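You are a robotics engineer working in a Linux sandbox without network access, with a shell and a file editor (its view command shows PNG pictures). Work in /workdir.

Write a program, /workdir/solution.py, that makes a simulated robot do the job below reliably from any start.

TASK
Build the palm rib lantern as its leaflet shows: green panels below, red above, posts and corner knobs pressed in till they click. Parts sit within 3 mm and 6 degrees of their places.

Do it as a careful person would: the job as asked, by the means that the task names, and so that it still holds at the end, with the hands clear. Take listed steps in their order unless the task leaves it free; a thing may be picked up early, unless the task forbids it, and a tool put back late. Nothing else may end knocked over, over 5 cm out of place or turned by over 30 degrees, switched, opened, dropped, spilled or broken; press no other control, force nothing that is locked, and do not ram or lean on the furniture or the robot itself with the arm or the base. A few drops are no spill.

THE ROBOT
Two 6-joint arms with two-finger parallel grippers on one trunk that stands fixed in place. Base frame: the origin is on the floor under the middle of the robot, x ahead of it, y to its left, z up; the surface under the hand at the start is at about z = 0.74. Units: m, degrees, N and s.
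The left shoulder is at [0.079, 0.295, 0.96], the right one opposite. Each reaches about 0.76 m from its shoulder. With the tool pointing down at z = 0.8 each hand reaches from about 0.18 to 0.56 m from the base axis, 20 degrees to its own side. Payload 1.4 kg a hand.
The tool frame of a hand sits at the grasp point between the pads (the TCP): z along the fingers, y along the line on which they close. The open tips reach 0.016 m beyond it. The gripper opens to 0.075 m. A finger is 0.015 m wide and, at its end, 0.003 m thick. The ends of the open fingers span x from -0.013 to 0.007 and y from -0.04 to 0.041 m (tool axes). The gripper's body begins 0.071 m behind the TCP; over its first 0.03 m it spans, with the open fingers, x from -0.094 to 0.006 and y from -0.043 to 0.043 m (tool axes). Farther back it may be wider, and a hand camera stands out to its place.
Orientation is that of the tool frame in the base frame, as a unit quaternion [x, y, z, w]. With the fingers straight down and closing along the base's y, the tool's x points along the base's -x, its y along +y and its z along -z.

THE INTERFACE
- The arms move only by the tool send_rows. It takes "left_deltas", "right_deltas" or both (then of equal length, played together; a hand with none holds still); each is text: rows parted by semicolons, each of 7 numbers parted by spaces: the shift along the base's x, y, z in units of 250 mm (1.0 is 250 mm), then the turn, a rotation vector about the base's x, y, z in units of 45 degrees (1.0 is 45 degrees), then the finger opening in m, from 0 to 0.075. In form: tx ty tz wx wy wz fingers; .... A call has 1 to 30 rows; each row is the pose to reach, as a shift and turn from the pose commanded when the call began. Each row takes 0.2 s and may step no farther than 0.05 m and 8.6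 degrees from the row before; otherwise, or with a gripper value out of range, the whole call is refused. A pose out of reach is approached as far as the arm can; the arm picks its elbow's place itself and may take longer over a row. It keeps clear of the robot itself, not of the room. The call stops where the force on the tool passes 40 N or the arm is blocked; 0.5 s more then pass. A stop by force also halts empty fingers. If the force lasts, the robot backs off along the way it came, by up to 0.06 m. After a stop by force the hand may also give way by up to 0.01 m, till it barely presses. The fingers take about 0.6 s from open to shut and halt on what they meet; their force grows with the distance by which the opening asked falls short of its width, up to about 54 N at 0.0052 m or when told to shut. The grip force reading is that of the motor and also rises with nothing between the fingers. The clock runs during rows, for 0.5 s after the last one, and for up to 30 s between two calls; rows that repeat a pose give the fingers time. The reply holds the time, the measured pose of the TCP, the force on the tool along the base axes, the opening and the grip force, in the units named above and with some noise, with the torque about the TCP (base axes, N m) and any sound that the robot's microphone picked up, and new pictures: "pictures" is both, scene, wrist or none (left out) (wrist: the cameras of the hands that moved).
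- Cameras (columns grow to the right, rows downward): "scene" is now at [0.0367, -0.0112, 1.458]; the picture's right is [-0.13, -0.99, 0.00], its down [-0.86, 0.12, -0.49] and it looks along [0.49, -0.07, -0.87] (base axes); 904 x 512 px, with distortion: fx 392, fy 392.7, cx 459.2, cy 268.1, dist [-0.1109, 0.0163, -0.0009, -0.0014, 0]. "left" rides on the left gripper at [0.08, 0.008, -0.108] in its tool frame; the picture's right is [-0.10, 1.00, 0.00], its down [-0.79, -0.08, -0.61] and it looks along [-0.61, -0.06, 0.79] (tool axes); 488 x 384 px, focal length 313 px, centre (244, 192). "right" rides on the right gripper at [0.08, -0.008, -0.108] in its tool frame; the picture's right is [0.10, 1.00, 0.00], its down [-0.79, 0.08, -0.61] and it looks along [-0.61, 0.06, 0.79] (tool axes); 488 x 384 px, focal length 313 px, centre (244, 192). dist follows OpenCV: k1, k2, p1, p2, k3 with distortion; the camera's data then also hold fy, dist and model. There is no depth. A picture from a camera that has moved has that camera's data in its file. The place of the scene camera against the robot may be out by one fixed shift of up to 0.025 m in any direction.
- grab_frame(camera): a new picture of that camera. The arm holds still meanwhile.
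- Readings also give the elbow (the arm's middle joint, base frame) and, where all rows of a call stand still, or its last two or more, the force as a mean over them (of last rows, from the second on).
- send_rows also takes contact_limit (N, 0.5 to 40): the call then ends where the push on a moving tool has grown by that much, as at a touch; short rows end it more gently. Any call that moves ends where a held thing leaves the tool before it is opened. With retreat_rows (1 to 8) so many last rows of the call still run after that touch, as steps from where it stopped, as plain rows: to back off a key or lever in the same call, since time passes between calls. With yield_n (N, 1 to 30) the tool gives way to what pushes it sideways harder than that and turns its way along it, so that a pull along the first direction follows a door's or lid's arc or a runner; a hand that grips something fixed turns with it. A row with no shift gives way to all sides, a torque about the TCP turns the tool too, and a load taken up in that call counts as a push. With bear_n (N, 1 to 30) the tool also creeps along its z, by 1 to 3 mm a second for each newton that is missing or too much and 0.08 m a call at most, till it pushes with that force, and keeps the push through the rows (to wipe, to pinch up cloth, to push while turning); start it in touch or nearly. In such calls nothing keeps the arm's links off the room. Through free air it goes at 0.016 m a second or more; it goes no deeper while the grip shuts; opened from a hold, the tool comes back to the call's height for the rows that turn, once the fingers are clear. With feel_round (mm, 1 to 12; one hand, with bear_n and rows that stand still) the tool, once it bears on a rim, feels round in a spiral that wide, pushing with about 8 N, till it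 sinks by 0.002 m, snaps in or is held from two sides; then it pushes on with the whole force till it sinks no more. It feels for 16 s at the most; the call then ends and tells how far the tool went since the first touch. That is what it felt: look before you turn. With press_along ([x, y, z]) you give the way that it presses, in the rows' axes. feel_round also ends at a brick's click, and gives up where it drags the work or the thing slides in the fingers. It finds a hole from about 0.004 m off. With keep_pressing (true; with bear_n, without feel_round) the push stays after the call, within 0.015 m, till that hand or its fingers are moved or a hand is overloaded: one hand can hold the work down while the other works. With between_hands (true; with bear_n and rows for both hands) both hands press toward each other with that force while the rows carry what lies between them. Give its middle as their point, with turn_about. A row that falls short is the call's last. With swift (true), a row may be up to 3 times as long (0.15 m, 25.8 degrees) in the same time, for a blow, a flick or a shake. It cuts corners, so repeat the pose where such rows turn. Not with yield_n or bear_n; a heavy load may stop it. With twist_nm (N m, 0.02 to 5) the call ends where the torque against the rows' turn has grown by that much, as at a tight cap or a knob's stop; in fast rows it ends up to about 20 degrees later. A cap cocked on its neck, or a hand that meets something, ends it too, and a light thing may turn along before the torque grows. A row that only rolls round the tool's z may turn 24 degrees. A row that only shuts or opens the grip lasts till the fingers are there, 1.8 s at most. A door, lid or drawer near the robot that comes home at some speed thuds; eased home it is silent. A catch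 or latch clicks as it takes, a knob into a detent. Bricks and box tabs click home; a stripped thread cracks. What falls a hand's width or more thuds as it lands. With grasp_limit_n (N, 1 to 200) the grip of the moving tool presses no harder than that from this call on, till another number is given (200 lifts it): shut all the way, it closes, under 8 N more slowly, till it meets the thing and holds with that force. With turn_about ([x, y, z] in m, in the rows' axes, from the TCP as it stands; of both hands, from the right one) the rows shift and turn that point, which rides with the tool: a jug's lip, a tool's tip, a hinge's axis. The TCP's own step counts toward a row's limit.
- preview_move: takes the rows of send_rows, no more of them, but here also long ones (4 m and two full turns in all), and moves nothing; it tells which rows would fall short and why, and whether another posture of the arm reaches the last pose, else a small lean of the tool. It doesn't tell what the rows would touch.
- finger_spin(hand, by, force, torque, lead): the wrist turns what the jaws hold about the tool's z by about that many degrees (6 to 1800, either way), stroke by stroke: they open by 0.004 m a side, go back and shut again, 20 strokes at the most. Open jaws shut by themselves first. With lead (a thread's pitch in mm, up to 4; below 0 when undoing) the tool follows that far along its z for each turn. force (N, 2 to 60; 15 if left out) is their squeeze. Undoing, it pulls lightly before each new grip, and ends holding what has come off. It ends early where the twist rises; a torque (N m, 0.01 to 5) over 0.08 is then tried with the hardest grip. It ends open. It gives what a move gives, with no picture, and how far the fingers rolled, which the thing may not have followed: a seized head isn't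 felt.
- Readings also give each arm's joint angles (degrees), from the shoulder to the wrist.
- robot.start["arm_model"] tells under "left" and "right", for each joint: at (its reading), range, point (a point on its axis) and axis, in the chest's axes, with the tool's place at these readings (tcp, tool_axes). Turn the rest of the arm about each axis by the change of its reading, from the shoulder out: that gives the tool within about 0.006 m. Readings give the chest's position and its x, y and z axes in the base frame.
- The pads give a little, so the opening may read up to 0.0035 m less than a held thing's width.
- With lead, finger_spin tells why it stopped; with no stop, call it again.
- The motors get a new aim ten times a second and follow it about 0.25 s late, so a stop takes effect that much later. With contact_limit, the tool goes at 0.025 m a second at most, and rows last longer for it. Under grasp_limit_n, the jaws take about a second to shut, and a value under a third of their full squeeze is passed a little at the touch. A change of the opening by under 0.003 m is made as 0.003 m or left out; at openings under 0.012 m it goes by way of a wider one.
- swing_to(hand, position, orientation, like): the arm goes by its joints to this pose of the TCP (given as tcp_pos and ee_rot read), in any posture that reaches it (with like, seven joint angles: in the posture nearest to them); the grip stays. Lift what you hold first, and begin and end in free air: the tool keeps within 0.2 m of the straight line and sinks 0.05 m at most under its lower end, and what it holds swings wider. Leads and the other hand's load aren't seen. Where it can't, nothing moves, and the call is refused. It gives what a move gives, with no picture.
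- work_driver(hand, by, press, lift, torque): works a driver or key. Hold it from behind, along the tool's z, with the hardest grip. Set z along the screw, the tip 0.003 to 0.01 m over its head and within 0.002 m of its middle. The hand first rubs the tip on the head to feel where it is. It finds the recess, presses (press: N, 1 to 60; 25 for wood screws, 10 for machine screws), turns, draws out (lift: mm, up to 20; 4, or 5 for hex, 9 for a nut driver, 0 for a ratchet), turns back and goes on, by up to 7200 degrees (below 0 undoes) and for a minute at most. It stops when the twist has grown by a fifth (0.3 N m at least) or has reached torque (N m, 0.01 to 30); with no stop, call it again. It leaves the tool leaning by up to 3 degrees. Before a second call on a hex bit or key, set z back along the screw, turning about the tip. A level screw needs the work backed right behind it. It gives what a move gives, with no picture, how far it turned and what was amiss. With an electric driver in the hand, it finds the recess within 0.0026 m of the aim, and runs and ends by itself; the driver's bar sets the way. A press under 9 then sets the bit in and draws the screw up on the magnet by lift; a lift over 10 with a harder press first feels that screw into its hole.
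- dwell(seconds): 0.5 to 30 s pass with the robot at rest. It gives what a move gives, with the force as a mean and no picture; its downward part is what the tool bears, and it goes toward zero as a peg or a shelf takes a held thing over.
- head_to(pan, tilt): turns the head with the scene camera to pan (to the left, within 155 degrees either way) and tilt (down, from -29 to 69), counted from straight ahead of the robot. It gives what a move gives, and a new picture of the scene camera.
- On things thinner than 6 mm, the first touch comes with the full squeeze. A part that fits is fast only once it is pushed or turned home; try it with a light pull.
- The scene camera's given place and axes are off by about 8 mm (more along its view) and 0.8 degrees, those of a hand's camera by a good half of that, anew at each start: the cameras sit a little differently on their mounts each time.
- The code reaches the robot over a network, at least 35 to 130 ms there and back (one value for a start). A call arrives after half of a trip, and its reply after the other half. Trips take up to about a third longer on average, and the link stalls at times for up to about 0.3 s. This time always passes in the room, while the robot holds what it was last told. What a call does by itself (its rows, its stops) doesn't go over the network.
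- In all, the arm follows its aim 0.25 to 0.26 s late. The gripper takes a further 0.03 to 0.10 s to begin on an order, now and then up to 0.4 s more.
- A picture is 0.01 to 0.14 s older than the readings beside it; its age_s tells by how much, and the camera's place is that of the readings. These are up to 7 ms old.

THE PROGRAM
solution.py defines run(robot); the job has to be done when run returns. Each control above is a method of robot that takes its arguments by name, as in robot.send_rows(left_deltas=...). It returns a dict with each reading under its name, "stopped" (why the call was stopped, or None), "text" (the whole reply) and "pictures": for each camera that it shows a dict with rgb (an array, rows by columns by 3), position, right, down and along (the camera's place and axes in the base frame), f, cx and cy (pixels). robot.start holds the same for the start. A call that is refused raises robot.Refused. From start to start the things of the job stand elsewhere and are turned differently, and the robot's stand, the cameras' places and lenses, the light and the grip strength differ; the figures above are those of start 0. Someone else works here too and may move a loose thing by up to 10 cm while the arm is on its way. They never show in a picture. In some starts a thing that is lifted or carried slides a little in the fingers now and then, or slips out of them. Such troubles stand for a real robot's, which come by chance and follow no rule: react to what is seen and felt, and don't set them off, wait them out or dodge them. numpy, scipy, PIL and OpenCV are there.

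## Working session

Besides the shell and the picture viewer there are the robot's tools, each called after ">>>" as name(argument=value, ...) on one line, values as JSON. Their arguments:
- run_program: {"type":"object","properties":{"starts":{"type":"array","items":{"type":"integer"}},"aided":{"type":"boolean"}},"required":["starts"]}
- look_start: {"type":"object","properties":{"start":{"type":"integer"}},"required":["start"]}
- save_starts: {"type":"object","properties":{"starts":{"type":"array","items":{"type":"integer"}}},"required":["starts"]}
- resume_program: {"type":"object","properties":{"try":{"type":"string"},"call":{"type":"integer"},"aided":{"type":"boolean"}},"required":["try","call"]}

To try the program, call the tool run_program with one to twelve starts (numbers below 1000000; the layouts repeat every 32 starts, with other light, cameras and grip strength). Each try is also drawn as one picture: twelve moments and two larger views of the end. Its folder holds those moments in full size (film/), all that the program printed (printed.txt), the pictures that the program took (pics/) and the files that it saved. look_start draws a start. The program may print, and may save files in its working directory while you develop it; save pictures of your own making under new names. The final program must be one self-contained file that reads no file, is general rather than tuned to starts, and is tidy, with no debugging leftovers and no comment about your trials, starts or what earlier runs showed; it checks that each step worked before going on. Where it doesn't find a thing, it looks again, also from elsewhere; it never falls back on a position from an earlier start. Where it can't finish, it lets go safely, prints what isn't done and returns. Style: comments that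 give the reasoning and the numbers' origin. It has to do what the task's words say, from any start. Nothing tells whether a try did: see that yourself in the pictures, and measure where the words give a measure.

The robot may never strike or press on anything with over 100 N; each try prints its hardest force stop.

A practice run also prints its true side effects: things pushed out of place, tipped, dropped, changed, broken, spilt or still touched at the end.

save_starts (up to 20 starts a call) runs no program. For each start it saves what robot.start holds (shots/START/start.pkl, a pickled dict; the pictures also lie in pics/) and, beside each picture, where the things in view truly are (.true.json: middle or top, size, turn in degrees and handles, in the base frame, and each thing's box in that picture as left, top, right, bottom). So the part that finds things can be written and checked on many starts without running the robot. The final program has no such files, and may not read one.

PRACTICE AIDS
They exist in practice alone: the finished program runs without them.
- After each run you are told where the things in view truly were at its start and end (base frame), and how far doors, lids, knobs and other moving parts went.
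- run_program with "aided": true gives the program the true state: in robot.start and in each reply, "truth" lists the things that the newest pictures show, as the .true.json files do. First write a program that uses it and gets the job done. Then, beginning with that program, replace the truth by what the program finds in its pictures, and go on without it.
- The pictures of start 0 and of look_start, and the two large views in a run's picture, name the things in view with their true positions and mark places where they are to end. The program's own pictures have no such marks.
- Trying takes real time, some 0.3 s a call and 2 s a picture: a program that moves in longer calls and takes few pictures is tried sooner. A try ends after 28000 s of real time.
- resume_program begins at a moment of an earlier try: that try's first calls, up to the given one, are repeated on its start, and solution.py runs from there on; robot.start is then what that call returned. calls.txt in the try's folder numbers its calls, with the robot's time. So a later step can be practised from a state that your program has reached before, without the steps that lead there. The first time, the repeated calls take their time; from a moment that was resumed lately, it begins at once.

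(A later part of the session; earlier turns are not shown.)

```bash
cd /workdir; cat src/p6*.py
```

```text
# ------------------------------------------------------------------------- looking at the bench

AREA = ((0.14, 0.80), (-0.72, 0.62))  # all of the table that the hands can reach
# How far the parts may stand off the middle of their seats.
IN_SEAT = {PANEL_RACK: spread([1 * MM, 0.6 * MM, 0.1 * MM], [1.2, 0.1, 0.3]), POST_RACK: spread(0.3 * MM, 0.3),
           BASE: spread([0.7 * MM, 0.7 * MM, 1.5 * MM], 0.7)}


class Seat:
    """A place for a kind of part, on a parent or on the table.

    entry is how far over it the part first meets something, and clicks whether it is pressed home.
    """

    def __init__(self, kind, parent, local, entry=0.0, clicks=False):
        self.kind, self.parent, self.local, self.entry, self.clicks = kind, parent, local, entry, clicks

    @property
    def pose(self):
        return self.local if self.parent is None else self.parent.pose @ self.local


class Bench(World):
    """The robot at its table: it finds the kit, calibrates the arms and keeps track of all parts."""

    def __init__(self, robot):
        super().__init__()
        self.robot = robot
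        self.arms = [Arm(self, side) for side in SIDES]
        self.arms[0].other, self.arms[1].other = self.arms[::-1]
        # The scene camera's stated errors, with the lean of the robot's stand on top.
        self.head = Camera(self, spread([15 * MM, 15 * MM, 20 * MM], 1.1))
        self.parts = []  # all that lies on the table or stands in a rack, and the racks
        self.lost = []  # those that are not where they were thought to be
        self.dropped = set()  # those of the lost that may have fallen over
        self.seats = []  # in the racks and in the lantern
        self.unclicked = {}  # parts that stand loose in the lantern, and how often each has been pressed
        self.empty_places = []  # where a close look has shown no thing of a kind, whatever the scene camera says
        self.sounds, self.faults = [], []
        self.wall = self.overview = self.shots = None
        self.base = self.add(BASE)
        self.lose(self.base)

    def call(self, name, **arguments):
        reply = getattr(self.robot, name)(**arguments)
        for arm in self.arms:
            if arm.side + "_tcp_pos" in reply:
                arm.take_readings(reply)
        self.sounds.append(reply.get("heard", ""))
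        return reply

    def park(self):
        """Swings the hands aside, the outer one first; one that holds a part only if something is missing."""
        for arm in sorted(self.arms, key=lambda arm: -arm.pose[1, 3] * arm.sign):
            if not arm.held or self.lost:
                arm.park()

    def take_picture(self, camera):
        name = "scene" if camera is self.head else camera.arm.side
        picture = Picture(self.call("grab_frame", camera=name)["pictures"][name])
        if camera is self.head:
            camera.given = picture.given
        else:  # a picture's axes are given more finely than the tool's, but its place has an offset of its own
            camera.arm.take_pose(camera.arm.read_pose[:3, 3], (picture.given @ inverse(camera.given))[:3, :3], camera.arm.read)
        picture.blinds = np.vstack([arm.blinds() for arm in self.arms if arm is not camera.arm])
        return picture

    def look(self, cameras, *wanted):
        """Takes pictures and fits the things to them, the large and steady ones first.

        Returns for each of the wanted things whether it is there, or None where it is hidden.
        A thing is believed to have shifted or gone only after a pause and a second look.
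        """
        steady = [thing for thing in self.of_kind(BASE, FRAME, POST_RACK, PANEL_RACK) if not isinstance(thing.parent, Arm)]
        first = [thing for thing in wanted if thing.kind in FINGERS.values() or thing in steady]
        for again in (False, True):
            self.shots = [(self.take_picture(camera), camera) for camera in cameras]
            before, found = self.snapshot(), {}
            for thing in dict.fromkeys(first + steady + list(wanted)):
                if thing in self.things and thing in wanted:
                    found[thing] = self.recognise(thing)
                elif thing in self.things:
                    # A corner of a thing that was not aimed at is easily mistaken, so it is not searched for.
                    self.fit_shots(thing, enough=0.8, doubt=4)
            if again or not {"shifted", "gone"} & set(found.values()):
                return [None if found.get(thing) is None else found[thing] != "gone" for thing in wanted]
            self.restore(before)
            self.call("dwell", seconds=1)

    def fit_shots(self, thing, **options):
        return np.array([self.observe(thing, *shot, **options) for shot in self.shots], float)

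    def mishaps(self, thing):
        """Moves a thing's estimate, in turn, to each of the ways in which it may have shifted."""
        before, holder = self.snapshot(), thing.parent
        held = isinstance(holder, Arm)
        if held or holder is self.base:
            # A post's long edges fit wherever it has slid to, so each height is tried by itself.
            for slide in np.arange(0, 0.031, 0.005):
                self.restore(before)
                if held:
                    pads = holder.pose @ shift(*GRIP_POINT)
                    thing.local = shift(*-slide * pads[2, :3] * [1, 0, 1]) @ thing.local
                    thing.loosen_about(pads, spread([3 * MM, 0.4 * MM, 3 * MM], [2, 6, 2]))
                else:  # a part in the lantern is guided, so can only stand too high
                    thing.local = shift(z=slide + 0.005) @ thing.local
                    thing.loosen(spread([0, 0, 2.5 * MM], 0))
                yield
        else:
            (holder or thing).let_slide(0.012, 8)
            yield

    def recognise(self, thing):
        """Fits a thing in the last pictures: it is 'there', 'shifted' or 'gone', or hidden (None)."""
        before, height = self.snapshot(), thing.pose[2, 3]
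        shares = self.fit_shots(thing)
        shown = ~np.isnan(shares)
        if not shown.any():
            return None
        held, share = isinstance(thing.parent, Arm), shares[shown].mean()
        # Pale wood before pale wood shows half of its edges; an empty place shows a third at the most.
        best = max(share + 0.08, 0.7), "there" if shares[shown].max() >= 0.4 else "gone", self.snapshot()
        if share < (0.92 if held else 0.8) and thing in self.parts:
            self.restore(before)
            if self.vouched_for(thing):
                return "there"
            for _ in self.mishaps(thing):
                share = np.nan_to_num(self.fit_shots(thing))[shown].mean()
                if share > best[0] and (held or thing.pose[2, 3] > height - 4 * MM):
                    best = share, "shifted", self.snapshot()
            self.restore(best[2])
        return best[1]

    def vouched_for(self, thing):
        """Whether a base, of which only a sliver may show, has its posts or its frame where they belong."""
        witnesses = [part for part in self.things if part.parent is thing is self.base and part.kind in (POST, FRAME)]
        shares = np.array([self.fit_shots(part, enough=2, doubt=4) for part in witnesses])
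        return not np.isnan(shares).all() and np.nanmean(shares) > 0.7  # one post alone can fit by the wrong ribs

    def of_kind(self, *kinds):
        return [thing for thing in self.parts if thing.kind in kinds]

    def add(self, kind, local=np.eye(4), deviations=np.zeros(6), parent=None):
        self.parts.append(Thing(self, kind, local, deviations, parent))
        return self.parts[-1]

    def lose(self, thing, dropped=False):
        if thing not in self.lost:
            self.lost.append(thing)
            self.things.remove(thing)
        if dropped and thing.kind in LYING:
            self.dropped.add(thing)

    def free_seats(self, kind, in_lantern):
        """The empty seats for a kind of part, either in the lantern or in its rack."""
        def taken(seat):
            return any(thing.parent is seat.parent and (thing.kind is kind or not in_lantern)
                       and length(thing.local[:2, 3] - seat.local[:2, 3]) < 0.02 for thing in self.things)

        return [seat for seat in self.seats if seat.kind is kind and (seat.parent is self.base) == in_lantern and not taken(seat)]

    def back_in_seat(self, part, picture, camera):
        """Whether a lost part shows in its rack, or in the seat over which it was lost; it is then put there."""
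        under = [seat for seat in self.free_seats(part.kind, True) if length(seat.pose[:2, 3] - part.pose[:2, 3]) < 0.02]
        for seat in self.free_seats(part.kind, False) + under:
            if seat.parent not in self.lost and (self.evidence(seat, picture, camera) or 0) > 0.25:
                part.put(seat.parent, seat.local, IN_SEAT[seat.parent.kind])
                self.things.append(part)
                if seat.clicks:
                    self.unclicked[part] = 0
                return True
        return False

    def find_on_table(self, thing, picture, camera, area, enough):
        """Whether a lost thing shows on the table, turned as nearly as can be as it was; it is then put there."""
        kind, contents = thing.kind, [part for part in self.things if part.parent is thing]
        over = thing in self.dropped or kind in (POST, *PANELS.values())
        rests = fallen(kind) if over else turn("z", yaw_of(thing.pose)) @ upright(kind)
        shunned = [place for missed, place in self.empty_places if missed is kind and camera is self.head]
        others = [other for other in self.things if other not in contents]
        thing.kind, self.things = filled(kind, [(part.kind, part.local) for part in contents]), others + [thing]
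        found = self.locate(thing, rests, picture, camera, area, enough, shunned)
        # How a fallen part lies shows only from close by, so the scene camera merely tells where to look.
        found = found and not (over and camera is self.head)
        thing.kind, self.things = kind, others + [thing] * found + contents
        return found

    def search_picture(self, picture, camera, area=AREA, clear_only=False):
        """Looks for the lost things.  Three quarters of a thing's edges can fit on another thing, so
        clear finds come first."""
        for enough, thing in itertools.product([0.85] if clear_only else [0.85, 0.55], self.lost[:]):
            if thing in self.lost and (self.back_in_seat(thing, picture, camera)
                                       or self.find_on_table(thing, picture, camera, area, enough)):
                self.lost.remove(thing)
                self.dropped.discard(thing)

    def survey(self):
        """Finds the kit with the scene camera, with both arms out of the way."""
        self.park()
        self.call("head_to", pan=0, tilt=62)
        picture = self.overview = self.take_picture(self.head)
        rack = self.find_rack(PANEL_RACK, PANELS[GREEN], PANEL_SLOTS, picture)
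        for slot in PANEL_SLOTS:
            self.add(self.weave(rack.pose @ slot, picture), slot, IN_SEAT[PANEL_RACK], rack)
            self.seats += [Seat(kind, rack, slot, SLOT_DEPTH) for kind in PANELS.values()]
        rack = self.find_rack(POST_RACK, POST, POST_SLOTS, picture)
        for slot in POST_SLOTS:
            self.add(POST, slot, IN_SEAT[POST_RACK], rack)
            self.seats.append(Seat(POST, rack, slot, SLOT_DEPTH))
        for kind in [FRAME, ROOF, CUP, CANDLE] + [KNOB] * 4:
            self.lose(self.add(kind))
        self.search_picture(picture, self.head, clear_only=True)
        self.fence(picture)
        Thing(self, DECK_FRONT, np.eye(4), np.zeros(6))  # no sooner: the camera's place was too little known

    def find_rack(self, kind, contents, slots, picture):
        rack = self.add(filled(kind, [(contents, slot) for slot in slots]))
        if not self.locate(rack, upright(kind), picture, self.head, AREA):
            raise Trouble(f"the {kind.name} is not to be seen")
        rack.kind = kind
        return rack

    def weave(self, pose, picture):
        """The kind of the panel at this pose, by the colour of its weave."""
        points = carry(inverse(self.head.pose) @ pose, np.array(box(range(-36, 37, 4), [0], range(26, 44, 3))) * MM)
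        green, red = (share.mean() for share in picture.shares_at(points, GREEN, RED))
        if max(green, red) < 0.15:
            raise Trouble("a slot of the panel rack shows no weave")
        return PANELS[GREEN if green > red else RED]

    def fence(self, picture):
        """Puts a wall where the bare table ends behind the kit: at the leaflet and at others' things.

        The table is scanned along rays from under the camera, as that is where tall things seem to lie.
        """
        xs, slopes, eye = np.arange(0.38, 0.90, 0.005), np.arange(-1.0, 1.0, 0.012), self.head.pose[:3, 3]
        ys = eye[1] + np.outer(xs - eye[0], slopes)
        points = carry(inverse(self.head.pose), shift(xs[:, None], ys, TABLE)[..., :3, 3])
        layers = np.stack([picture.shares[BLUE], 1.0 - picture.covered(self.things, self.head.pose)])
        blue, shown = picture.shares_at(points, 0, 1, layers=layers)
        strange, found = shown * (1 - blue), np.full(len(slopes), len(xs) - 1)
        for i in range(len(xs) - 14, 3, -1):
            found[(blue[i - 4:i].mean(0) > 0.5) & (strange[i:i + 14].mean(0) > 0.85)] = i
        # The leaflet's foot is missed at its corners and behind the posts, so an end also counts
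        # for 6 cm to either side, unless the table is seen to go on there.
        nearest = [found[max(j - 7, 0):j + 8].min() for j in range(len(slopes))]
        ends = [i if strange[i:i + 5, j].max() > 0.75 or blue[i:i + 10, j].mean() < 0.25 else found[j]
                for j, i in enumerate(nearest)]
        blocks, first = [], 0
        for j in range(1, len(slopes) + 1):
            if j == len(slopes) or np.ptp(ends[first:j + 1]) > 2:
                i = min(ends[first:j])
                x, span = xs[i] / MM, (ys[i, first] / MM - 4, ys[i, j - 1] / MM + 4)
                if x < 820:  # the leaflet leans back by more than 25 degrees
                    blocks += [block((x, x + 100), span, (0, 60)), block((x + 25, x + 125), span, (60, 280))]
                first = j
        kind = obstacle("wall", blocks or [block((900, 1000), (-600, 600), (0, 280))])
        self.wall = self.wall or Thing(self, kind, shift(z=TABLE), np.zeros(6))
        self.wall.kind = kind

    def bare(self, points, ignoring=()):
        """Whether the last overview shows bare table at the points, or one of the ignored things."""
        picture = self.overview
        layers = np.maximum(picture.shares[BLUE], cv2.dilate(picture.covered(ignoring, self.head.pose), np.ones((5, 5))))
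        return picture.shares_at(carry(inverse(self.head.pose), points), 0, layers=layers[None])[0] > 0.5

    def views(self, arm, target, distances, pitches=(-15, 45), aside=0.0, count=400):
        """Random true joint angles from which the arm's camera sees the target clear of the fingers."""
        def draw(low, high):
            return self.rng.uniform(low, high, count)

        heading = np.degrees(np.arctan2(target[1] - arm.sign * SHOULDER[1], target[0] - SHOULDER[0]))
        axes = pointing(heading + draw(-65, 65), draw(*pitches)) @ turn("x", draw(-15, 15))
        mount = arm.camera.given @ arm.camera.error
        # The fingers fill the picture's lower half, so the target is put about 14 degrees above its middle.
        rays = np.c_[draw(-aside, aside), -0.25 + draw(0, aside / 2), np.ones(count)]
        aims = carry(mount, draw(*distances)[:, None] * unit(rays))
        joints = arm.joints_at(shift(*target) @ axes @ shift(*-aims.T))
        return joints[arm.room(joints) > 8]

    def calibrate(self, arm):
        """Shows the arm's camera the large parts from postures as unlike as can be."""
        arm.other.park()
        targets = [thing for thing in self.of_kind(BASE, FRAME, POST_RACK, PANEL_RACK) if thing not in self.lost
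                   and (thing.kind is BASE or arm.sign * thing.pose[1, 3] > 0)]
        targets.sort(key=lambda thing: thing.kind is not BASE)
        visited, seen = [], 0
        for target in (targets * 14)[:14]:
            # At first the hand may be 4 cm from where it is thought to be.
            margin = 0.055 if seen < 2 else 0.03
            views = self.views(arm, target.pose[:3, 3] + 0.02 * Z, (0.2, 0.3))
            novelty = np.min([length(views - joints) for joints in visited], 0) if visited else -length(views[:, 4:] - [90, 0])
            views = views[np.argsort(-novelty)[:60]]
            views = views[arm.gaps(views) >= margin] if len(views) else views
            if not len(views):
                continue
            visited.append(views[0])
            try:
                arm.travel(views[0], margin)
            except Trouble as trouble:
                print(f"Trouble: {trouble}.")
                continue
            self.shots = [(self.take_picture(arm.camera), arm.camera)]
            # The fingers, seen a few times, tie the camera to the tool.
            for finger in arm.fingers * (seen < 3):
                self.fit_shots(finger)
            # All else rests on these fits, so only good ones are learnt from.
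            if self.fit_shots(target, enough=0.85)[0] >= 0.85:
                seen += 1
                for thing in self.of_kind(BASE, FRAME, POST_RACK, PANEL_RACK):
                    if thing is not target and thing not in self.lost:
                        self.fit_shots(thing, enough=0.85, doubt=4)
                if seen >= 3:
                    self.search_picture(*self.shots[0], clear_only=True)
            if seen == 7:
                break
        if seen < 5:
            raise Trouble(f"the {arm.side} hand's camera does not find the kit")
```

```bash
cd /workdir; cat src/p8*.py
```

```text
# ------------------------------------------------------------------------- taking and putting

def foot_of(kind):
    """A dozen points round a part's lower end."""
    foot = kind.cloud[kind.cloud[:, 2] < 0.02]
    return foot[::len(foot) // 12]


class Worker(Bench):
    """Takes parts and puts them in their seats."""

    def expect(self, cameras, *things):
        """Looks at things and gives up the first that is missing; a holder comes before its contents."""
        things = [thing for thing in things if thing]
        for thing, there in zip(things, self.look(cameras, *things)):
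            if there is False:
                if not isinstance(thing.parent, Arm):
                    self.lose(thing, dropped=tilt_of(thing.pose) > 45)
                    self.empty_places.append((thing.kind, thing.pose[:3, 3]))
                raise Trouble(f"the {thing.kind.name} is not where it was")

    def best_view(self, arm, marks, avoid=None, others=None):
        """True joint angles from which the arm's camera sees most of the marks (points), or None.

        avoid is another camera's place: the two should look across each other's line of sight.
        """
        target = marks.mean(0)
        views = self.views(arm, target, (0.2, 0.4), (10, 75), 0.4, 1200)
        views = views[arm.apart(views, others) > 0.025]
        cameras = arm.pose_at(views) @ arm.camera.given
        sights = unit(cameras[:, :3, 3] - target)
        # From 35 degrees above, heights still show well and the table lies behind the marks.
        costs = length(cameras[:, :3, 3] - target) / 0.1 + np.maximum(25 - arm.room(views), 0) / 20 + 8 * (sights[:, 2] - 0.57) ** 2
        if avoid is not None:
            costs += 4 * (sights @ unit(avoid - target)) ** 2
        things, blinds = [thing for thing in self.things if thing.parent is not arm], arm.other.blinds()
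        own = [SimpleNamespace(kind=kind, pose=shift(y=side * 0.0375)) for side, kind in FINGERS.items()]

        def hindrance(index, limit):
            eye, to_tool = cameras[index][:3, 3], arm.camera.given @ inverse(cameras[index])
            hidden = first_hits(own, arm.camera.given[:3, 3], carry(to_tool, marks))[0] < 1
            if 6 * hidden.mean() < limit:
                hidden |= (first_hits(things, eye, marks)[0] < 0.96) | behind_balls(blinds, eye, marks)
            if 6 * hidden.mean() > limit or arm.gaps(views[index], 0.075, others=others)[0] < 0.025:
                return np.inf, None
            return 6 * hidden.mean(), views[index]

        return cheapest(np.where(costs.argsort().argsort() < 150, costs, np.inf), hindrance)[2]

    # ---- taking

    def approach(self, plan):
        """Brings the open hand round the part, looking on the way."""
        arm, part = plan.arm, plan.part
        planned, loose = part.pose, part.parent if part.parent in self.parts else part
        loose.let_slide(1 * MM, 0.3)
        arm.travel(arm.joints_at(backed(part.pose @ plan.take, [STANDOFF])[0]), grip=plan.opening)
        for distance in (0.03, 0, None):
            self.expect([arm.camera], part)
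            if length(part.pose[:3, 3] - planned[:3, 3]) > 0.012:
                raise Trouble(f"the {part.kind.name} has been moved")
            if distance is not None:
                arm.glide(backed(part.pose @ plan.take, [distance])[0])
        tight = plan.cost > 4  # such a grip has little room, or lies at the end of the reach
        arm.settle(part.pose @ plan.take, GRIP_POINT[None], (0.7 if tight else 1.2) * MM, tries=4 if tight else 2)

    def seize(self, plan):
        """Shuts the hand on the part, which from then on rides with it."""
        arm, part = plan.arm, plan.part
        arm.set_grip(0, grasp_limit_n=HANDLING[part.kind].squeeze)
        # The pads centre the part and square it up; its place between them stays as it was.
        pads = shift(*GRIP_POINT)
        off = twist_of(inverse(arm.pose @ pads) @ part.pose @ plan.take @ pads)
        part.put(arm, pads @ nudge(off * [1, 0, 1, 0, 1, 0]) @ inverse(plan.grip @ pads), np.zeros(6))
        part.loosen_about(arm.pose @ pads, spread([1 * MM, 0.4 * MM, 1 * MM], [1, 1.5, 1]))
        arm.held, arm.held_width = part, plan.width
        arm.check_hold()

    def lift(self, arm):
        """Draws the held part straight up till it is free."""
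        poses = raised(arm.pose, np.arange(0.02, 0.2, 0.01))
        joints = arm.joints_at(poses)
        joints = joints[np.cumprod(arm.room(joints) > 0) > 0]
        if not len(joints):
            raise Trouble(f"the {arm.held.kind.name} is too far out to be lifted")
        gaps = arm.gaps(joints, load=arm.load())
        arm.glide(poses[np.argmax(np.minimum(gaps, 0.02) - 1e-4 * np.arange(len(gaps)))], step=0.006)

    def hand_across(self, giver):
        """Passes a post or a panel that was picked up flat to the other hand, which takes it as from the rack.

        The hands meet in a V over the table's middle, higher than all things.
        """
        part = giver.held
        if part.kind is POST:
            alike, family = spins(POST), holds([(0, 0, 120)], [15], 15, 18, 16)
        else:
            alike = np.vstack([spins(part.kind), spins(part.kind) @ shift(z=PANEL_HEIGHT * MM) @ turn("y", 180)])
            family = holds([(-10, 0, 53)], [20], 20, 6, 22)
        (grip,), _, (width,), (opening,) = family
        # Of the four ways round that look alike, one has the giver above the part and at its far end.
        tools = alike @ inverse(part.local)
        way = np.argmax(10 * tools[:, 0, 3] - giver.sign * tools[:, 1, 2])
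        x, z, yaw, pitch, lean = np.array(box((0.38, 0.42, 0.46), (1.0, 1.04), (-30, 0, 30), (15, 30, 45), (35, 45, 55))).T
        places = shift(x, 0, z) @ turn("z", yaw) @ turn("y", -pitch) @ turn("x", lean * giver.sign) @ shift(z=0.02 - grip[2, 3])
        costs = 0
        for arm, tool in ((giver, tools[way]), (giver.other, grip)):
            gaps = arm.gaps(np.nan_to_num(arm.joints_at(places @ tool)), skip=[part], others=arm.PARKED)
            costs = costs + posture_costs(arm, backed(places @ tool, [0, STANDOFF])) + 10 * step_up(gaps, 0.04, 0.01)
        giver.travel(giver.joints_at(places[np.argmin(costs)] @ tools[way]))
        self.measure_held(giver, None, [giver.camera])
        plan = SimpleNamespace(part=part, arm=giver.other, take=inverse(alike[way]) @ grip, grip=grip,
                               width=width, opening=opening, cost=0)
        self.approach(plan)
        self.seize(plan)
        giver.held = None
        giver.set_grip(0.075)
        giver.glide(backed(giver.pose, [STANDOFF])[0], step=0.008)

    # ---- putting

    def over(self, plan, heights):
        """The tool's poses that hold the part so high over its seat."""
        return shift(z=heights) @ plan.seat.pose @ inverse(plan.part.local)

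    def measure_held(self, arm, parent, cameras):
        """Looks at the held part, which may have slid and swung between the pads, and at what it goes into."""
        part = arm.held
        part.loosen_about(arm.pose @ shift(*GRIP_POINT), spread([1.5 * MM, 0.1 * MM, 1.5 * MM], [0.3, 1.5, 0.3]))
        if parent:
            parent.let_slide(0.3 * MM, 0.2)
        in_hand, in_place = self.look(cameras, part, parent or part)
        if parent and in_place is False:
            self.lose(parent)
            raise Trouble(f"the {parent.kind.name} is not where it was")
        if parent and in_hand is False:
            raise Trouble(f"the {part.kind.name} has shifted in the hand")

    def bring(self, plan):
        """Carries the part to over its seat.  Returns the cameras that can watch it go in."""
        arm, other, hover = plan.arm, plan.arm.other, HANDLING[plan.part.kind].hover
        top = plan.seat.entry + hover
        arm.travel(arm.joints_at(self.over(plan, top)))
        marks = carry(plan.part.pose, foot_of(plan.part.kind))
        way = arm.joints_at(np.vstack([self.over(plan, np.linspace(0, top, 3)), backed(self.over(plan, plan.drop), [0.04])]))
        view = self.best_view(other, np.vstack([marks, marks - hover * Z]), arm.camera.pose[:3, 3], np.nan_to_num(way))
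        if view is None:
            return [arm.camera]
        other.travel(view, grip=0.075)
        return [arm.camera, other.camera]

    def height(self, plan):
        return plan.part.pose[2, 3] - plan.seat.pose[2, 3]

    def lower(self, plan, height, push=0.0, aside=None):
        """Lets the part down to a height over its seat; returns the height that it has got to.

        With aside (x, y), it is first raised off what it rests on, and comes down that far to the side.
        """
        start = self.height(plan)
        rise = np.zeros(0) if aside is None else start + np.array([0, 2, 3, 3, 3, 3]) * MM
        fall = np.linspace(np.r_[start, rise][-1], height, 4 + int(min(abs(start - height) / MM, 20 - len(rise))))
        poses = self.over(plan, np.r_[rise, fall, [height] * 4])
        if aside is not None:
            poses[2:, :2, 3] += aside
        plan.arm.shiver(poses, 0.45, push)
        return self.height(plan)

    def slide_in(self, plan):
        """Lowers the part by stages, short ones at the mouth; False if it does not find its way in.

        The arm gives 0.4 N per millimetre that it is kept from going, so a stage presses but lightly.
        The mouths catch a part from 1.5 mm off, so six tries that far round the aim double the range.
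        """
        entry = plan.seat.entry
        stages = [entry - depth * MM for depth in (5, 15, 25, 35, 65, 100) if entry - depth * MM > plan.drop + 2 * MM]
        asides = [None, *ring(1.5 * MM, 0, sides=6)[[0, 2, 4, 1, 3, 5], :2]]
        for height in stages + [plan.drop]:
            allowed = height + (3 * MM if height > entry - 6 * MM else 5 * MM)
            if not any(self.lower(plan, height, aside=aside) < allowed for aside in asides):
                # A panel is in its grooves only below the pegs and the flare, 30 mm down.
                if self.height(plan) > entry - (0.03 if plan.part.kind in PANELS.values() else 0.007):
                    return False
                self.lower(plan, height, push=6)
        if not plan.drop:
            self.lower(plan, 0, push=2.5)
        return True

    def back_up(self, plan):
        plan.arm.glide(self.over(plan, plan.seat.entry + HANDLING[plan.part.kind].hover), step=0.006)

    def insert(self, plan, cameras):
        """Lines the part up over its seat in two steps, with a look before each, and lets it down."""
        arm, entry = plan.arm, plan.seat.entry
        for _ in range(4):
            for height, within in ((entry + 6 * MM, 2 * MM), (entry + 3 * MM, 0.6 * MM)):
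                self.measure_held(plan.arm, plan.seat.parent, cameras)
                arm.settle(self.over(plan, height), carry(plan.part.local, foot_of(plan.part.kind)), within)
            if self.height(plan) < entry + 7 * MM and self.slide_in(plan):
                return
            print(f"The {plan.part.kind.name} hangs {self.height(plan) / MM:.0f} mm over its seat.")
            self.back_up(plan)
        raise Trouble(f"the {plan.part.kind.name} does not go into its seat")

    def press(self, plan, since):
        """Presses ever harder till a snap is heard after the given call.

        The push leans a little towards the lantern's middle, so that the base cannot tip over its edge.
        """
        way = unit(-Z + 0.08 * unit((plan.seat.parent.pose[:3, 3] - plan.seat.pose[:3, 3]) * [1, 1, 0]))

        def clicked():
            return any("snap" in sound or "click" in sound for sound in self.sounds[since:])

        for force in (16, 22, 28, 34, 40):
            if clicked():
                break
            plan.arm.glide(self.over(plan, 0))
            if not plan.arm.pulse(force * way):
                break
        return clicked()

    def press_home(self, plan, cameras, since):
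        """Presses a post or a knob in and lets go.  One that has not clicked is taken afresh later."""
        presses = self.unclicked.pop(plan.part, 0) + 1
        if not self.press(plan, since):
            self.unclicked[plan.part] = presses
            plan.arm.glide(self.over(plan, 0))
            self.measure_held(plan.arm, self.base, cameras)
            if self.height(plan) > plan.seat.entry - 3 * MM:
                self.back_up(plan)
                raise Trouble(f"the {plan.part.kind.name} has missed its seat")
        self.release(plan)

    def release(self, plan):
        """Opens the hand and draws it back; the part is taken to stand in its seat."""
        arm, part, seat = plan.arm, plan.part, plan.seat
        arm.glide(self.over(plan, max(self.height(plan), 0)))  # unstrained, so that the hand does not spring
        if seat.parent:
            part.put(seat.parent, seat.local, IN_SEAT[BASE])
        else:
            part.put(None, shift(*(part.pose - seat.pose)[:2, 3]) @ seat.pose, np.zeros(6))
            part.let_slide(3 * MM, 3)
        arm.held = None
        arm.set_grip(arm.held_width + 8 * MM)
        arm.glide(backed(arm.pose, [0.04])[0], step=0.008)

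    def leave(self, plan, cameras):
        """Lets go of a part that has no click, and looks whether it is down in its seat.

        Lifted out again it could jam and take the lantern along, so it is only ever pushed on down.
        """
        for attempt in range(3):
            self.release(plan)
            self.expect(cameras, plan.seat.parent, plan.part)
            if self.height(plan) < 5 * MM:  # seen edge-on, a panel's height is good to 4 mm only
                return
            if attempt == 2 or self.height(plan) < plan.drop:
                break
            plan.arm.glide(plan.part.pose @ plan.grip, step=0.008)
            self.seize(plan)
            self.lower(plan, plan.drop, push=6)
        self.faults.append(f"a {plan.part.kind.name} seems to stand {self.height(plan) / MM:.0f} mm too high")

    def put(self, plan):
        """Puts the held part in its seat."""
        cameras = self.bring(plan)
        since = len(self.sounds)
        self.insert(plan, cameras)
        if plan.seat.clicks:
            self.press_home(plan, cameras, since)
        else:
            self.leave(plan, cameras)

    def set_down(self, plan):
        """Puts the held part on the table, where a millimetre does not matter.

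        The base is slid there: held by one side, it is too heavy to be lifted.
        """
        arm, part = plan.arm, plan.part
        if part is not self.base:
            arm.travel(arm.joints_at(self.over(plan, HANDLING[part.kind].hover)))
            self.measure_held(arm, None, [arm.camera])
        arm.glide(self.over(plan, plan.drop + (1 if part is self.base else 4) * MM), step=0.008)
        self.lower(plan, plan.drop, push=0 if plan.drop else 1.5)
        self.release(plan)
        self.expect([arm.camera], part)

    def carry_out(self, plan):
        arm, part = plan.arm, plan.part
        arm.other.park()
        if arm.held is None:
            in_lantern = part.parent is self.base
            self.approach(plan)
            self.seize(plan)
            if in_lantern:
                return self.press_home(plan, [arm.camera], len(self.sounds))
            if part is not self.base:
                self.lift(arm)
        if plan.seat.parent:
            self.put(plan)
        elif part.kind in PICKING_UP:
            self.hand_across(arm)
        else:
            self.set_down(plan)
```

```bash
cd /workdir; cat src/p9*.py; cat dev/x6.py; cat dev/ck.sh dev/mk.sh
```

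```text
# ------------------------------------------------------------------------------------- the job

def leaflet_seats(base):
    """The lantern's seats in the order of the leaflet's steps."""
    corners = shift(*(CORNERS * POST_AT * MM).T)
    walls = turn("z", [0, 90, 180, 270]) @ shift(y=POST_AT * MM)
    middle = [np.eye(4)]
    foot = BASE_TOP - TENON
    shoulder, peg = foot + POST_SHOULDER, foot + POST_LENGTH
    deck = shoulder + FRAME_TOP
    # Kind, places, height of its underside when home, and height at which it first meets something.
    steps = [(CUP, middle, RECESS_FLOOR, BASE_TOP), (CANDLE, middle, RECESS_FLOOR + CUP_FLOOR, RECESS_FLOOR + 22),
             (POST, corners, foot, BASE_TOP), (PANELS[GREEN], walls, BASE_TOP, peg),
             (PANELS[RED], walls, BASE_TOP + PANEL_HEIGHT, peg), (FRAME, middle, shoulder, peg),
             (KNOB, corners, deck, peg), (ROOF, middle, deck - ROOF_PLUG, deck)]
    return [Seat(kind, base, shift(z=home * MM) @ place, (first - home) * MM, clicks=kind in (POST, KNOB))
            for kind, places, home, first in steps for place in places]


class Job(Worker):
    """Makes room, slides the base to where both hands reach all over it, and follows the leaflet."""

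    def __init__(self, robot):
        super().__init__(robot)
        self.seats += leaflet_seats(self.base)
        self.steps = list(dict.fromkeys(seat.kind for seat in self.seats))
        self.fetched = []  # parts that have been put down nearer by
        self.searched = 0  # how often each place has been searched in vain

    def loose(self):
        return [part for part in self.parts if part.parent is None and part not in self.lost]

    def spare(self, kind):
        return [part for part in self.of_kind(kind) if part.parent is not self.base or part in self.lost]

    def overlook(self):
        """Clears the scene camera's view, and finds again what is not where it was."""
        self.park()
        self.overview = self.take_picture(self.head)
        for part in self.loose():
            # Nothing is learnt from this coarse view, whose errors would be the same each time.
            share = self.observe(part, self.overview, self.head, enough=2)
            evidence = self.evidence(part, self.overview, self.head)
            if evidence is not None and evidence < (0.7 if share is not None and share < 0.5 else 0):
                self.lose(part)
        self.search_picture(self.overview, self.head)
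        if not self.lost and not any(arm.held for arm in self.arms):
            self.fence(self.overview)

    def peer(self, marks):
        """Brings a free hand's camera to where it sees the marks, and returns it; None if it cannot."""
        arm = self.arms[int(marks[:, 1].mean() < 0)]
        arm = arm.other if arm.held else arm
        if not arm.other.held:
            arm.other.park()
        view = self.best_view(arm, marks)
        if view is None:
            return None
        arm.travel(view, grip=0.075)
        return arm.camera

    def inspect(self, parts):
        """Looks closely at parts that seem out of reach, as the scene camera places them to 5 mm only."""
        for part in parts:
            top = part.kind.cloud[part.kind.cloud[:, 2] > 0.6 * part.kind.cloud[:, 2].max()]
            camera = not isinstance(part.parent, Arm) and self.peer(carry(part.pose, top[::1 + len(top) // 20]))
            if camera:
                (part.parent or part).let_slide(3 * MM, 1)
                self.expect([camera], part.parent, part)

    def hunt(self, part):
        """Searches with the hands' cameras, first where the scene camera cannot see."""
        places = np.array(box(np.arange(0.2, 0.8, 0.08), np.arange(-0.6, 0.5, 0.08), [TABLE]))
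        patches = places[:, None] + np.array(box(*[np.linspace(-0.04, 0.04, 5)] * 2, [0.01]))
        before_wall = self.wall.kind.gaps(self.wall.pose, patches.reshape(-1, 3)).reshape(len(places), -1) > 0
        hidden = (before_wall & ~self.bare(patches)).mean(1)
        last = part.pose[:3, 3] if part.pose[2, 3] else [0.4, 0, 0]  # a part that was never seen is at the origin
        nearness = length((places - last)[:, :2]) / (1 if part.pose[2, 3] else 3)
        chosen = np.argsort(nearness / 0.1 - 2 * np.minimum(hidden, 0.5) + 3 * self.searched)[:16]
        self.searched = self.searched + np.isin(np.arange(len(places)), chosen)
        for index in chosen:
            camera = self.peer(patches[index, ::2])
            if camera:
                self.look([camera])
                self.search_picture(*self.shots[0], places[index, :2, None] + [-0.16, 0.16])
            if part not in self.lost:
                self.searched = 0
                return
        raise Trouble(f"the {part.kind.name} is nowhere to be seen")

    # ---- making room

    def crowding(self, spot, part, pose):
        """Whether a part at this pose is in the way of the base's slide to the spot, or of the hands there."""
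        cloud = carry(pose, part.kind.cloud) * [1, 1, 0] + (TABLE + 0.01) * Z
        way = between(self.base.pose, spot, np.linspace(0, 1, 12))
        slide = min(BASE.gaps(step, cloud).min() for step in way[1:])
        return slide < 0.012 or (part.kind in HANDLING and BASE.gaps(spot, cloud.mean(0)[None])[0] < 0.05)

    def work_spot(self):
        """Where the lantern is best built.  The hands reach least far at its top; both reach all of it
        when it stands about 0.34 m out, midway between the shoulders and square to them."""
        quarter = turn("z", 90 * np.round(yaw_of(self.base.pose) / 90))
        places = np.array(box(np.arange(0.31, 0.42, 0.01), np.arange(-0.09, 0.091, 0.015), [TABLE]))
        others = [part for part in self.loose() if part is not self.base]
        racks = self.of_kind(POST_RACK, PANEL_RACK)

        def trouble(index, _):
            spot = shift(*places[index]) @ quarter
            if not self.bare(carry(spot, np.array(box(*[np.linspace(-0.08, 0.08, 7)] * 2, [0]))), self.things).all():
                return np.inf, None
            blockers = [part for part in others if self.crowding(spot, part, part.pose)]
            room = min(rack.kind.gaps(rack.pose, carry(spot, BASE.cloud)).min() for rack in racks)
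            if set(blockers) & set(racks):
                return np.inf, None
            return len(blockers) + (max(0.05 - room, 0) / 0.02) ** 2, spot

        spot = cheapest(length((places[:, :2] - [0.34, 0]) / [0.035, 0.04]) ** 2, trouble)[2]
        if spot is None:
            raise Trouble("there is no room to build the lantern")
        return spot

    def open_places(self, part, rest, spot):
        """Seats on bare table near the part, with room round them and clear of the lantern's spot.

        rest is how the part is to stand or lie, given at the origin.
        """
        places = np.array(box(np.arange(0.26, 0.54, 0.02), np.arange(-0.56, 0.56, 0.02), [TABLE]))
        reach = length(carry(rest, part.kind.cloud)[:, :2]).max()
        around = np.vstack([ring(radius, 0, sides=16) for radius in (reach / 2, reach + 0.012)])
        places = places[self.bare(places[:, None] + around, [part]).all(1)]
        probes = (places[:, None] + around + 0.01 * Z).reshape(-1, 3)
        room = np.min([other.kind.gaps(other.pose, probes).reshape(-1, len(around)).min(1)
                       for other in self.things if other is not part and len(other.kind.blocks)], 0)
        places = places[(room > max(0.013, 0.043 - reach)) & (length(places - spot[:3, 3]) > reach + 0.14)]
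        seats = []
        for place in places[np.argsort(length(places - part.pose[:3, 3]) + np.abs(places[:, 0] - 0.38))]:
            pose = shift(*place) @ rest
            if (len(seats) < 8 and all(length((pose - seat.pose)[:3, 3]) > 0.05 for seat in seats)
                    and not self.crowding(spot, part, pose)):
                seats.append(Seat(part.kind, None, pose))
        return seats

    def plan_aside(self, part, spot, limit=np.inf):
        """A plan to stand a part in its rack, or on the table clear of the lantern's spot."""
        racked = part.kind in (POST, *PANELS.values())
        seats = self.free_seats(part.kind, False) if racked else self.open_places(part, turn("z", yaw_of(part.pose)), spot)
        return choose(self.arms, part, seats, limit) if seats else None

    def plan_lying(self, part):
        """A plan to lay a fallen part down elsewhere, so that it can be stood up from there."""
        lies, spot = part.local, self.base.pose
        if not choose(self.arms, part, [Seat(part.kind, None, lies)]):
            return None
        for yaw in (180, 135, -135, 90, -90, 45, -45):
            for seat in self.open_places(part, turn("z", yaw) @ LYING[part.kind], spot)[:4]:
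                part.local = seat.local
                onward = self.plan_aside(part, spot, limit=12)
                part.local = lies
                plan = onward and choose(self.arms, part, [seat])
                if plan:
                    return plan
        return None

    def shut_in(self, part, spot):
        """Whether a lantern at the spot would keep the hands from the part."""
        if length(part.pose[:3, 3] - spot[:3, 3]) > 0.25:
            return False
        things = self.things
        self.things = things + [SimpleNamespace(kind=LANTERN, pose=spot)]
        plan = choose(self.arms, part, [Seat(part.kind, None, part.pose)])
        self.things = things
        return plan is None

    def next_for_base(self, spot):
        """The next move towards having the base at the spot, or None when it is there."""
        off = twist_of(inverse(spot) @ self.base.pose)
        if length(off[:2]) < 0.015 and abs(np.degrees(off[5])) < 8:
            return None
        blockers = [part for part in self.loose() if part is not self.base and part.kind in HANDLING
                    and self.crowding(spot, part, part.pose)]
        for plan in (self.plan_aside(part, spot) for part in blockers):
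            if plan:
                return plan
        if blockers:
            self.inspect(blockers)
            raise Trouble(f"the {blockers[0].kind.name} cannot be put out of the base's way")
        for part in self.loose():
            plan = part is not self.base and part.kind in HANDLING and self.shut_in(part, spot) and self.plan_aside(part, spot)
            if plan:
                return plan
        plan = choose(self.arms, self.base, [Seat(BASE, None, spot)], turning=False)
        if not plan:
            self.inspect([self.base])
            raise Trouble("the base cannot be reached")
        return plan

    # ---- building

    def next_for(self, kind):
        """The next move towards filling the seats for a kind of part, the far ones first; None when all are done."""
        held = [arm.held for arm in self.arms if arm.held]
        for part, presses in self.unclicked.items():
            if part.parent is self.base and part not in self.lost and presses < 3 and not held:
                plan = choose(self.arms, part, [Seat(part.kind, self.base, part.local, 0.015, clicks=True)], turning=False)
                if plan:
                    return plan
        seats = self.free_seats(kind, True)
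        if not seats:
            return None
        parts = held or [part for part in self.spare(kind) if part not in self.lost]
        for part in parts if kind in PICKING_UP else []:
            # Only one that was picked up flat is held less than 50 mm from its foot.
            flat = inverse(part.local)[2, 3] < 0.05 if held else tilt_of(part.pose) > 45
            plan = flat and choose(self.arms, part, [Seat(kind, None, part.pose)], turning=False, ways=PICKING_UP)
            if plan:
                return plan
        for seat in sorted(seats, key=lambda seat: -seat.pose[0, 3]):
            best = None
            for part in sorted(parts, key=lambda part: length(part.pose[:3, 3] - seat.pose[:3, 3])):
                best = choose(self.arms, part, [seat], best.cost - 0.3 if best else np.inf) or best
            if best and (best.cost < 5 or best.part.parent or best.part in self.fetched):
                return best
        # Where no one grip suits both ends, the part is put down nearer by and taken afresh.
        for part in parts:
            lying = part.parent is None and tilt_of(part.pose) > 45
            plan = self.fetched.count(part) < 3 and (self.plan_aside(part, self.base.pose) or lying and self.plan_lying(part))
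            if plan:
                self.fetched.append(part)
                return plan
        if best:
            return best
        self.inspect(parts)
        raise Trouble(f"no {kind.name} can be reached")

    def get_clear(self):
        """After a trouble: gets the hands out into free air, with whatever they hold."""
        for arm in self.arms:
            if arm.gaps(arm.joints, load=arm.load())[0] > (0.05 if self.lost else 0.015):
                continue
            if arm.held:
                self.lift(arm)
            else:
                arm.set_grip(min(arm.opening + 0.008, 0.075))
                way_out = backed(arm.pose, [0.04, 0.03, 0.02, 0.01, 0])
                arm.glide(way_out[np.argmax(arm.room(arm.joints_at(way_out)) > 0)], step=0.008)

    def persist(self, kind, next_move):
        """Carries out moves till none is left, looking over the table before each one."""
        failures, troubled = 0, False
        while True:
            try:
                if troubled:
                    troubled = False
                    self.get_clear()
                self.overlook()
                for part in self.lost[:]:
                    # A large thing that is not known could be run into.  A knob can wait till it is needed,
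                    # as those that are missed stand behind the racks' contents.
                    if part in self.lost and (part.kind is not KNOB or kind is KNOB and set(self.spare(kind)) <= set(self.lost)):
                        self.hunt(part)
                plan = next_move()
                if plan is None:
                    return
                self.carry_out(plan)
                if plan.seat.parent is self.base:
                    failures = 0
            except (Trouble, self.robot.Refused) as trouble:
                failures, troubled = failures + 1, True
                print(f"Trouble: {trouble}.")
                if failures > 5:
                    raise Trouble(f"no headway with the {kind.name}") from trouble

    def prepare(self):
        self.survey()
        for arm in self.arms[::-1]:
            self.calibrate(arm)
        self.overlook()

    def place_base(self):
        spot = self.work_spot()
        self.persist(BASE, lambda: self.next_for_base(spot))

    def build(self):
        for kind in self.steps:
            self.persist(kind, functools.partial(self.next_for, kind))

    def put_back(self):
        """Puts what is still held into its rack or on the table."""
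        for arm in self.arms:
            plan = arm.held and self.plan_aside(arm.held, self.base.pose)
            if plan:
                self.carry_out(plan)

    def let_go(self):
        """Lets go of what could not be put back, as low as it will go."""
        for arm in self.arms:
            if arm.held:
                poses = raised(arm.pose, -np.arange(0, 0.3, 0.004))
                joints = arm.joints_at(poses)
                free = (arm.room(joints) > 0) & (arm.gaps(np.nan_to_num(joints), load=arm.load()) > 0)
                arm.glide(poses[max(np.argmin(free) - 1, 0)], step=0.006)
                arm.held.hand_over(None)
                arm.held = None
                arm.set_grip(arm.held_width + 0.015)

    def finish(self):
        """Leaves the hands empty and clear of the work, and tells what is not done."""
        for step in (self.get_clear, self.put_back, self.let_go, self.get_clear, self.park):
            try:
                step()
            except (Trouble, self.robot.Refused) as trouble:
                print(f"Trouble: {trouble}.")
        self.faults += [f"a {part.kind.name} has not clicked" for part in self.unclicked]
        for kind in self.steps:
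            missing = len(self.free_seats(kind, True))
            if missing:
                self.faults.append(f"{missing} x {kind.name} not put in")
        print("Not done: " + "; ".join(self.faults) + "." if self.faults else "The lantern is built.")


def run(robot):
    job = Job(robot)
    try:
        job.prepare()
        job.place_base()
        job.build()
    except (Trouble, robot.Refused) as trouble:
        print(f"Giving up: {trouble}.")
    job.finish()

# ---- experiment: lets one part of each toppling kind fall on its way, skips one press, gives up with a part in the hand
S = int(os.getcwd().split('start')[-1]); RNG = np.random.default_rng(S)
TO_DROP = {CANDLE: 0, POST: int(RNG.integers(1, 4)), PANELS[GREEN]: 0, KNOB: int(RNG.integers(0, 2))}
_bring = Worker.bring
def _drop_bring(self, plan):
    kind, arm = plan.part.kind, plan.arm
    if kind in TO_DROP:
        TO_DROP[kind] -= 1
        if TO_DROP[kind] < 0:
            del TO_DROP[kind]
            goal = arm.joints_at(self.over(plan, plan.seat.entry + HANDLING[kind].hover))
            corners = np.array([arm.joints] + arm.route(goal, 0.03))
            for _ in range(30):
                u = RNG.uniform(0.15, 0.7) * (len(corners) - 1); j = corners[int(u)] + u % 1 * (corners[int(u) + 1] - corners[int(u)])
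                at = arm.pose_at(j) @ plan.part.local; down = np.array([[*at[:2, 3], TABLE + .01]])
                if min(t.kind.gaps(t.pose, down)[0] for t in self.things if t is not plan.part and len(t.kind.blocks)) > .03: break
            arm.travel(j); print('DROP', where(plan.part))
            part, arm.held = arm.held, None
            arm.set_grip(0.07); arm.set_grip(0); arm.held = part
            print('   truth', [(t['name'], t.get('centre'), t.get('size')) for t in self.robot.grab_frame(camera='scene').get('truth', []) if kind.name.split()[0] in t['name'] and 'rack' not in t['name']])
    return _bring(self, plan)
Worker.bring = _drop_bring
_press = Worker.press; SKIP = {POST: 1, KNOB: 1}
def _skip_press(self, plan, since):
    if SKIP[plan.part.kind]: SKIP[plan.part.kind] = 0; print('SKIPPED PRESS'); return False
    return _press(self, plan, since)
Worker.press = _skip_press
def run(robot):
    job = Job(Spy(robot)); job.prepare(); job.place_base()
    for kind, n in ((CUP, 1), (CANDLE, 1), (POST, 4), (PANELS[GREEN], 1), (FRAME, 1), (KNOB, 2)):
        total = sum(s.kind is kind and s.parent is job.base for s in job.seats); before = set(job.spare(kind))
        def nxt():
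            if kind in (PANELS[GREEN], KNOB) and kind not in TO_DROP:
                down = [t for t in job.spare(kind) if t in job.lost or isinstance(t.parent, Arm) or tilt_of(t.pose) > 45 or t in job.fetched]
                if not down and not job.unclicked: return None
                hide = [t for t in job.spare(kind) if t not in down]; parts = job.parts; job.parts = [t for t in parts if t not in hide]
                try:
                    for t in down:
                        if t in job.lost: job.hunt(t)
                    return job.next_for(kind)
                finally: job.parts = parts
            return job.next_for(kind)
        try: job.persist(kind, nxt); print('STEP OK', kind.name)
        except Trouble as e:
            print('STEP FAILED', kind.name, e); job.get_clear()
            for t in job.lost[:]: job.lost.remove(t); job.parts.remove(t)
            if any(a.held for a in job.arms): break
    else:
        plan = job.next_for(PANELS[RED] if S % 2 else ROOF) if not S % 2 else job.plan_aside(job.spare(PANELS[RED])[0], job.base.pose)
        plan.arm.other.park(); job.approach(plan); job.seize(plan); job.lift(plan.arm); print('GIVING UP with', plan.part.kind.name)
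    save(job, 'end'); job.finish()
#!/bin/bash
# ck.sh 036_start33 412 [more tails] : builds the whole-job program, resuming at that checkpoint ('-' for none)
cd /workdir
if [ "$1" = "-" ]; then ck=None; shift; else ck="'/workdir/runs/$1/ck_$(printf %04d $2)_step.pkl'"; shift; shift; fi
sed "s|^CK = .*|CK = $ck|" dev/x4.py > /tmp/x4.py; dev/mk.sh /tmp/x4.py "$@"; grep '^CK' solution.py
#!/bin/bash
# mk.sh [dev tail files]: without arguments builds the final program
cd /workdir; cat src/p*.py > solution.py
if [ $# -gt 0 ]; then cat dev/dbg.py dev/harness.py "$@" >> solution.py; fi
python3 -m py_compile solution.py
```

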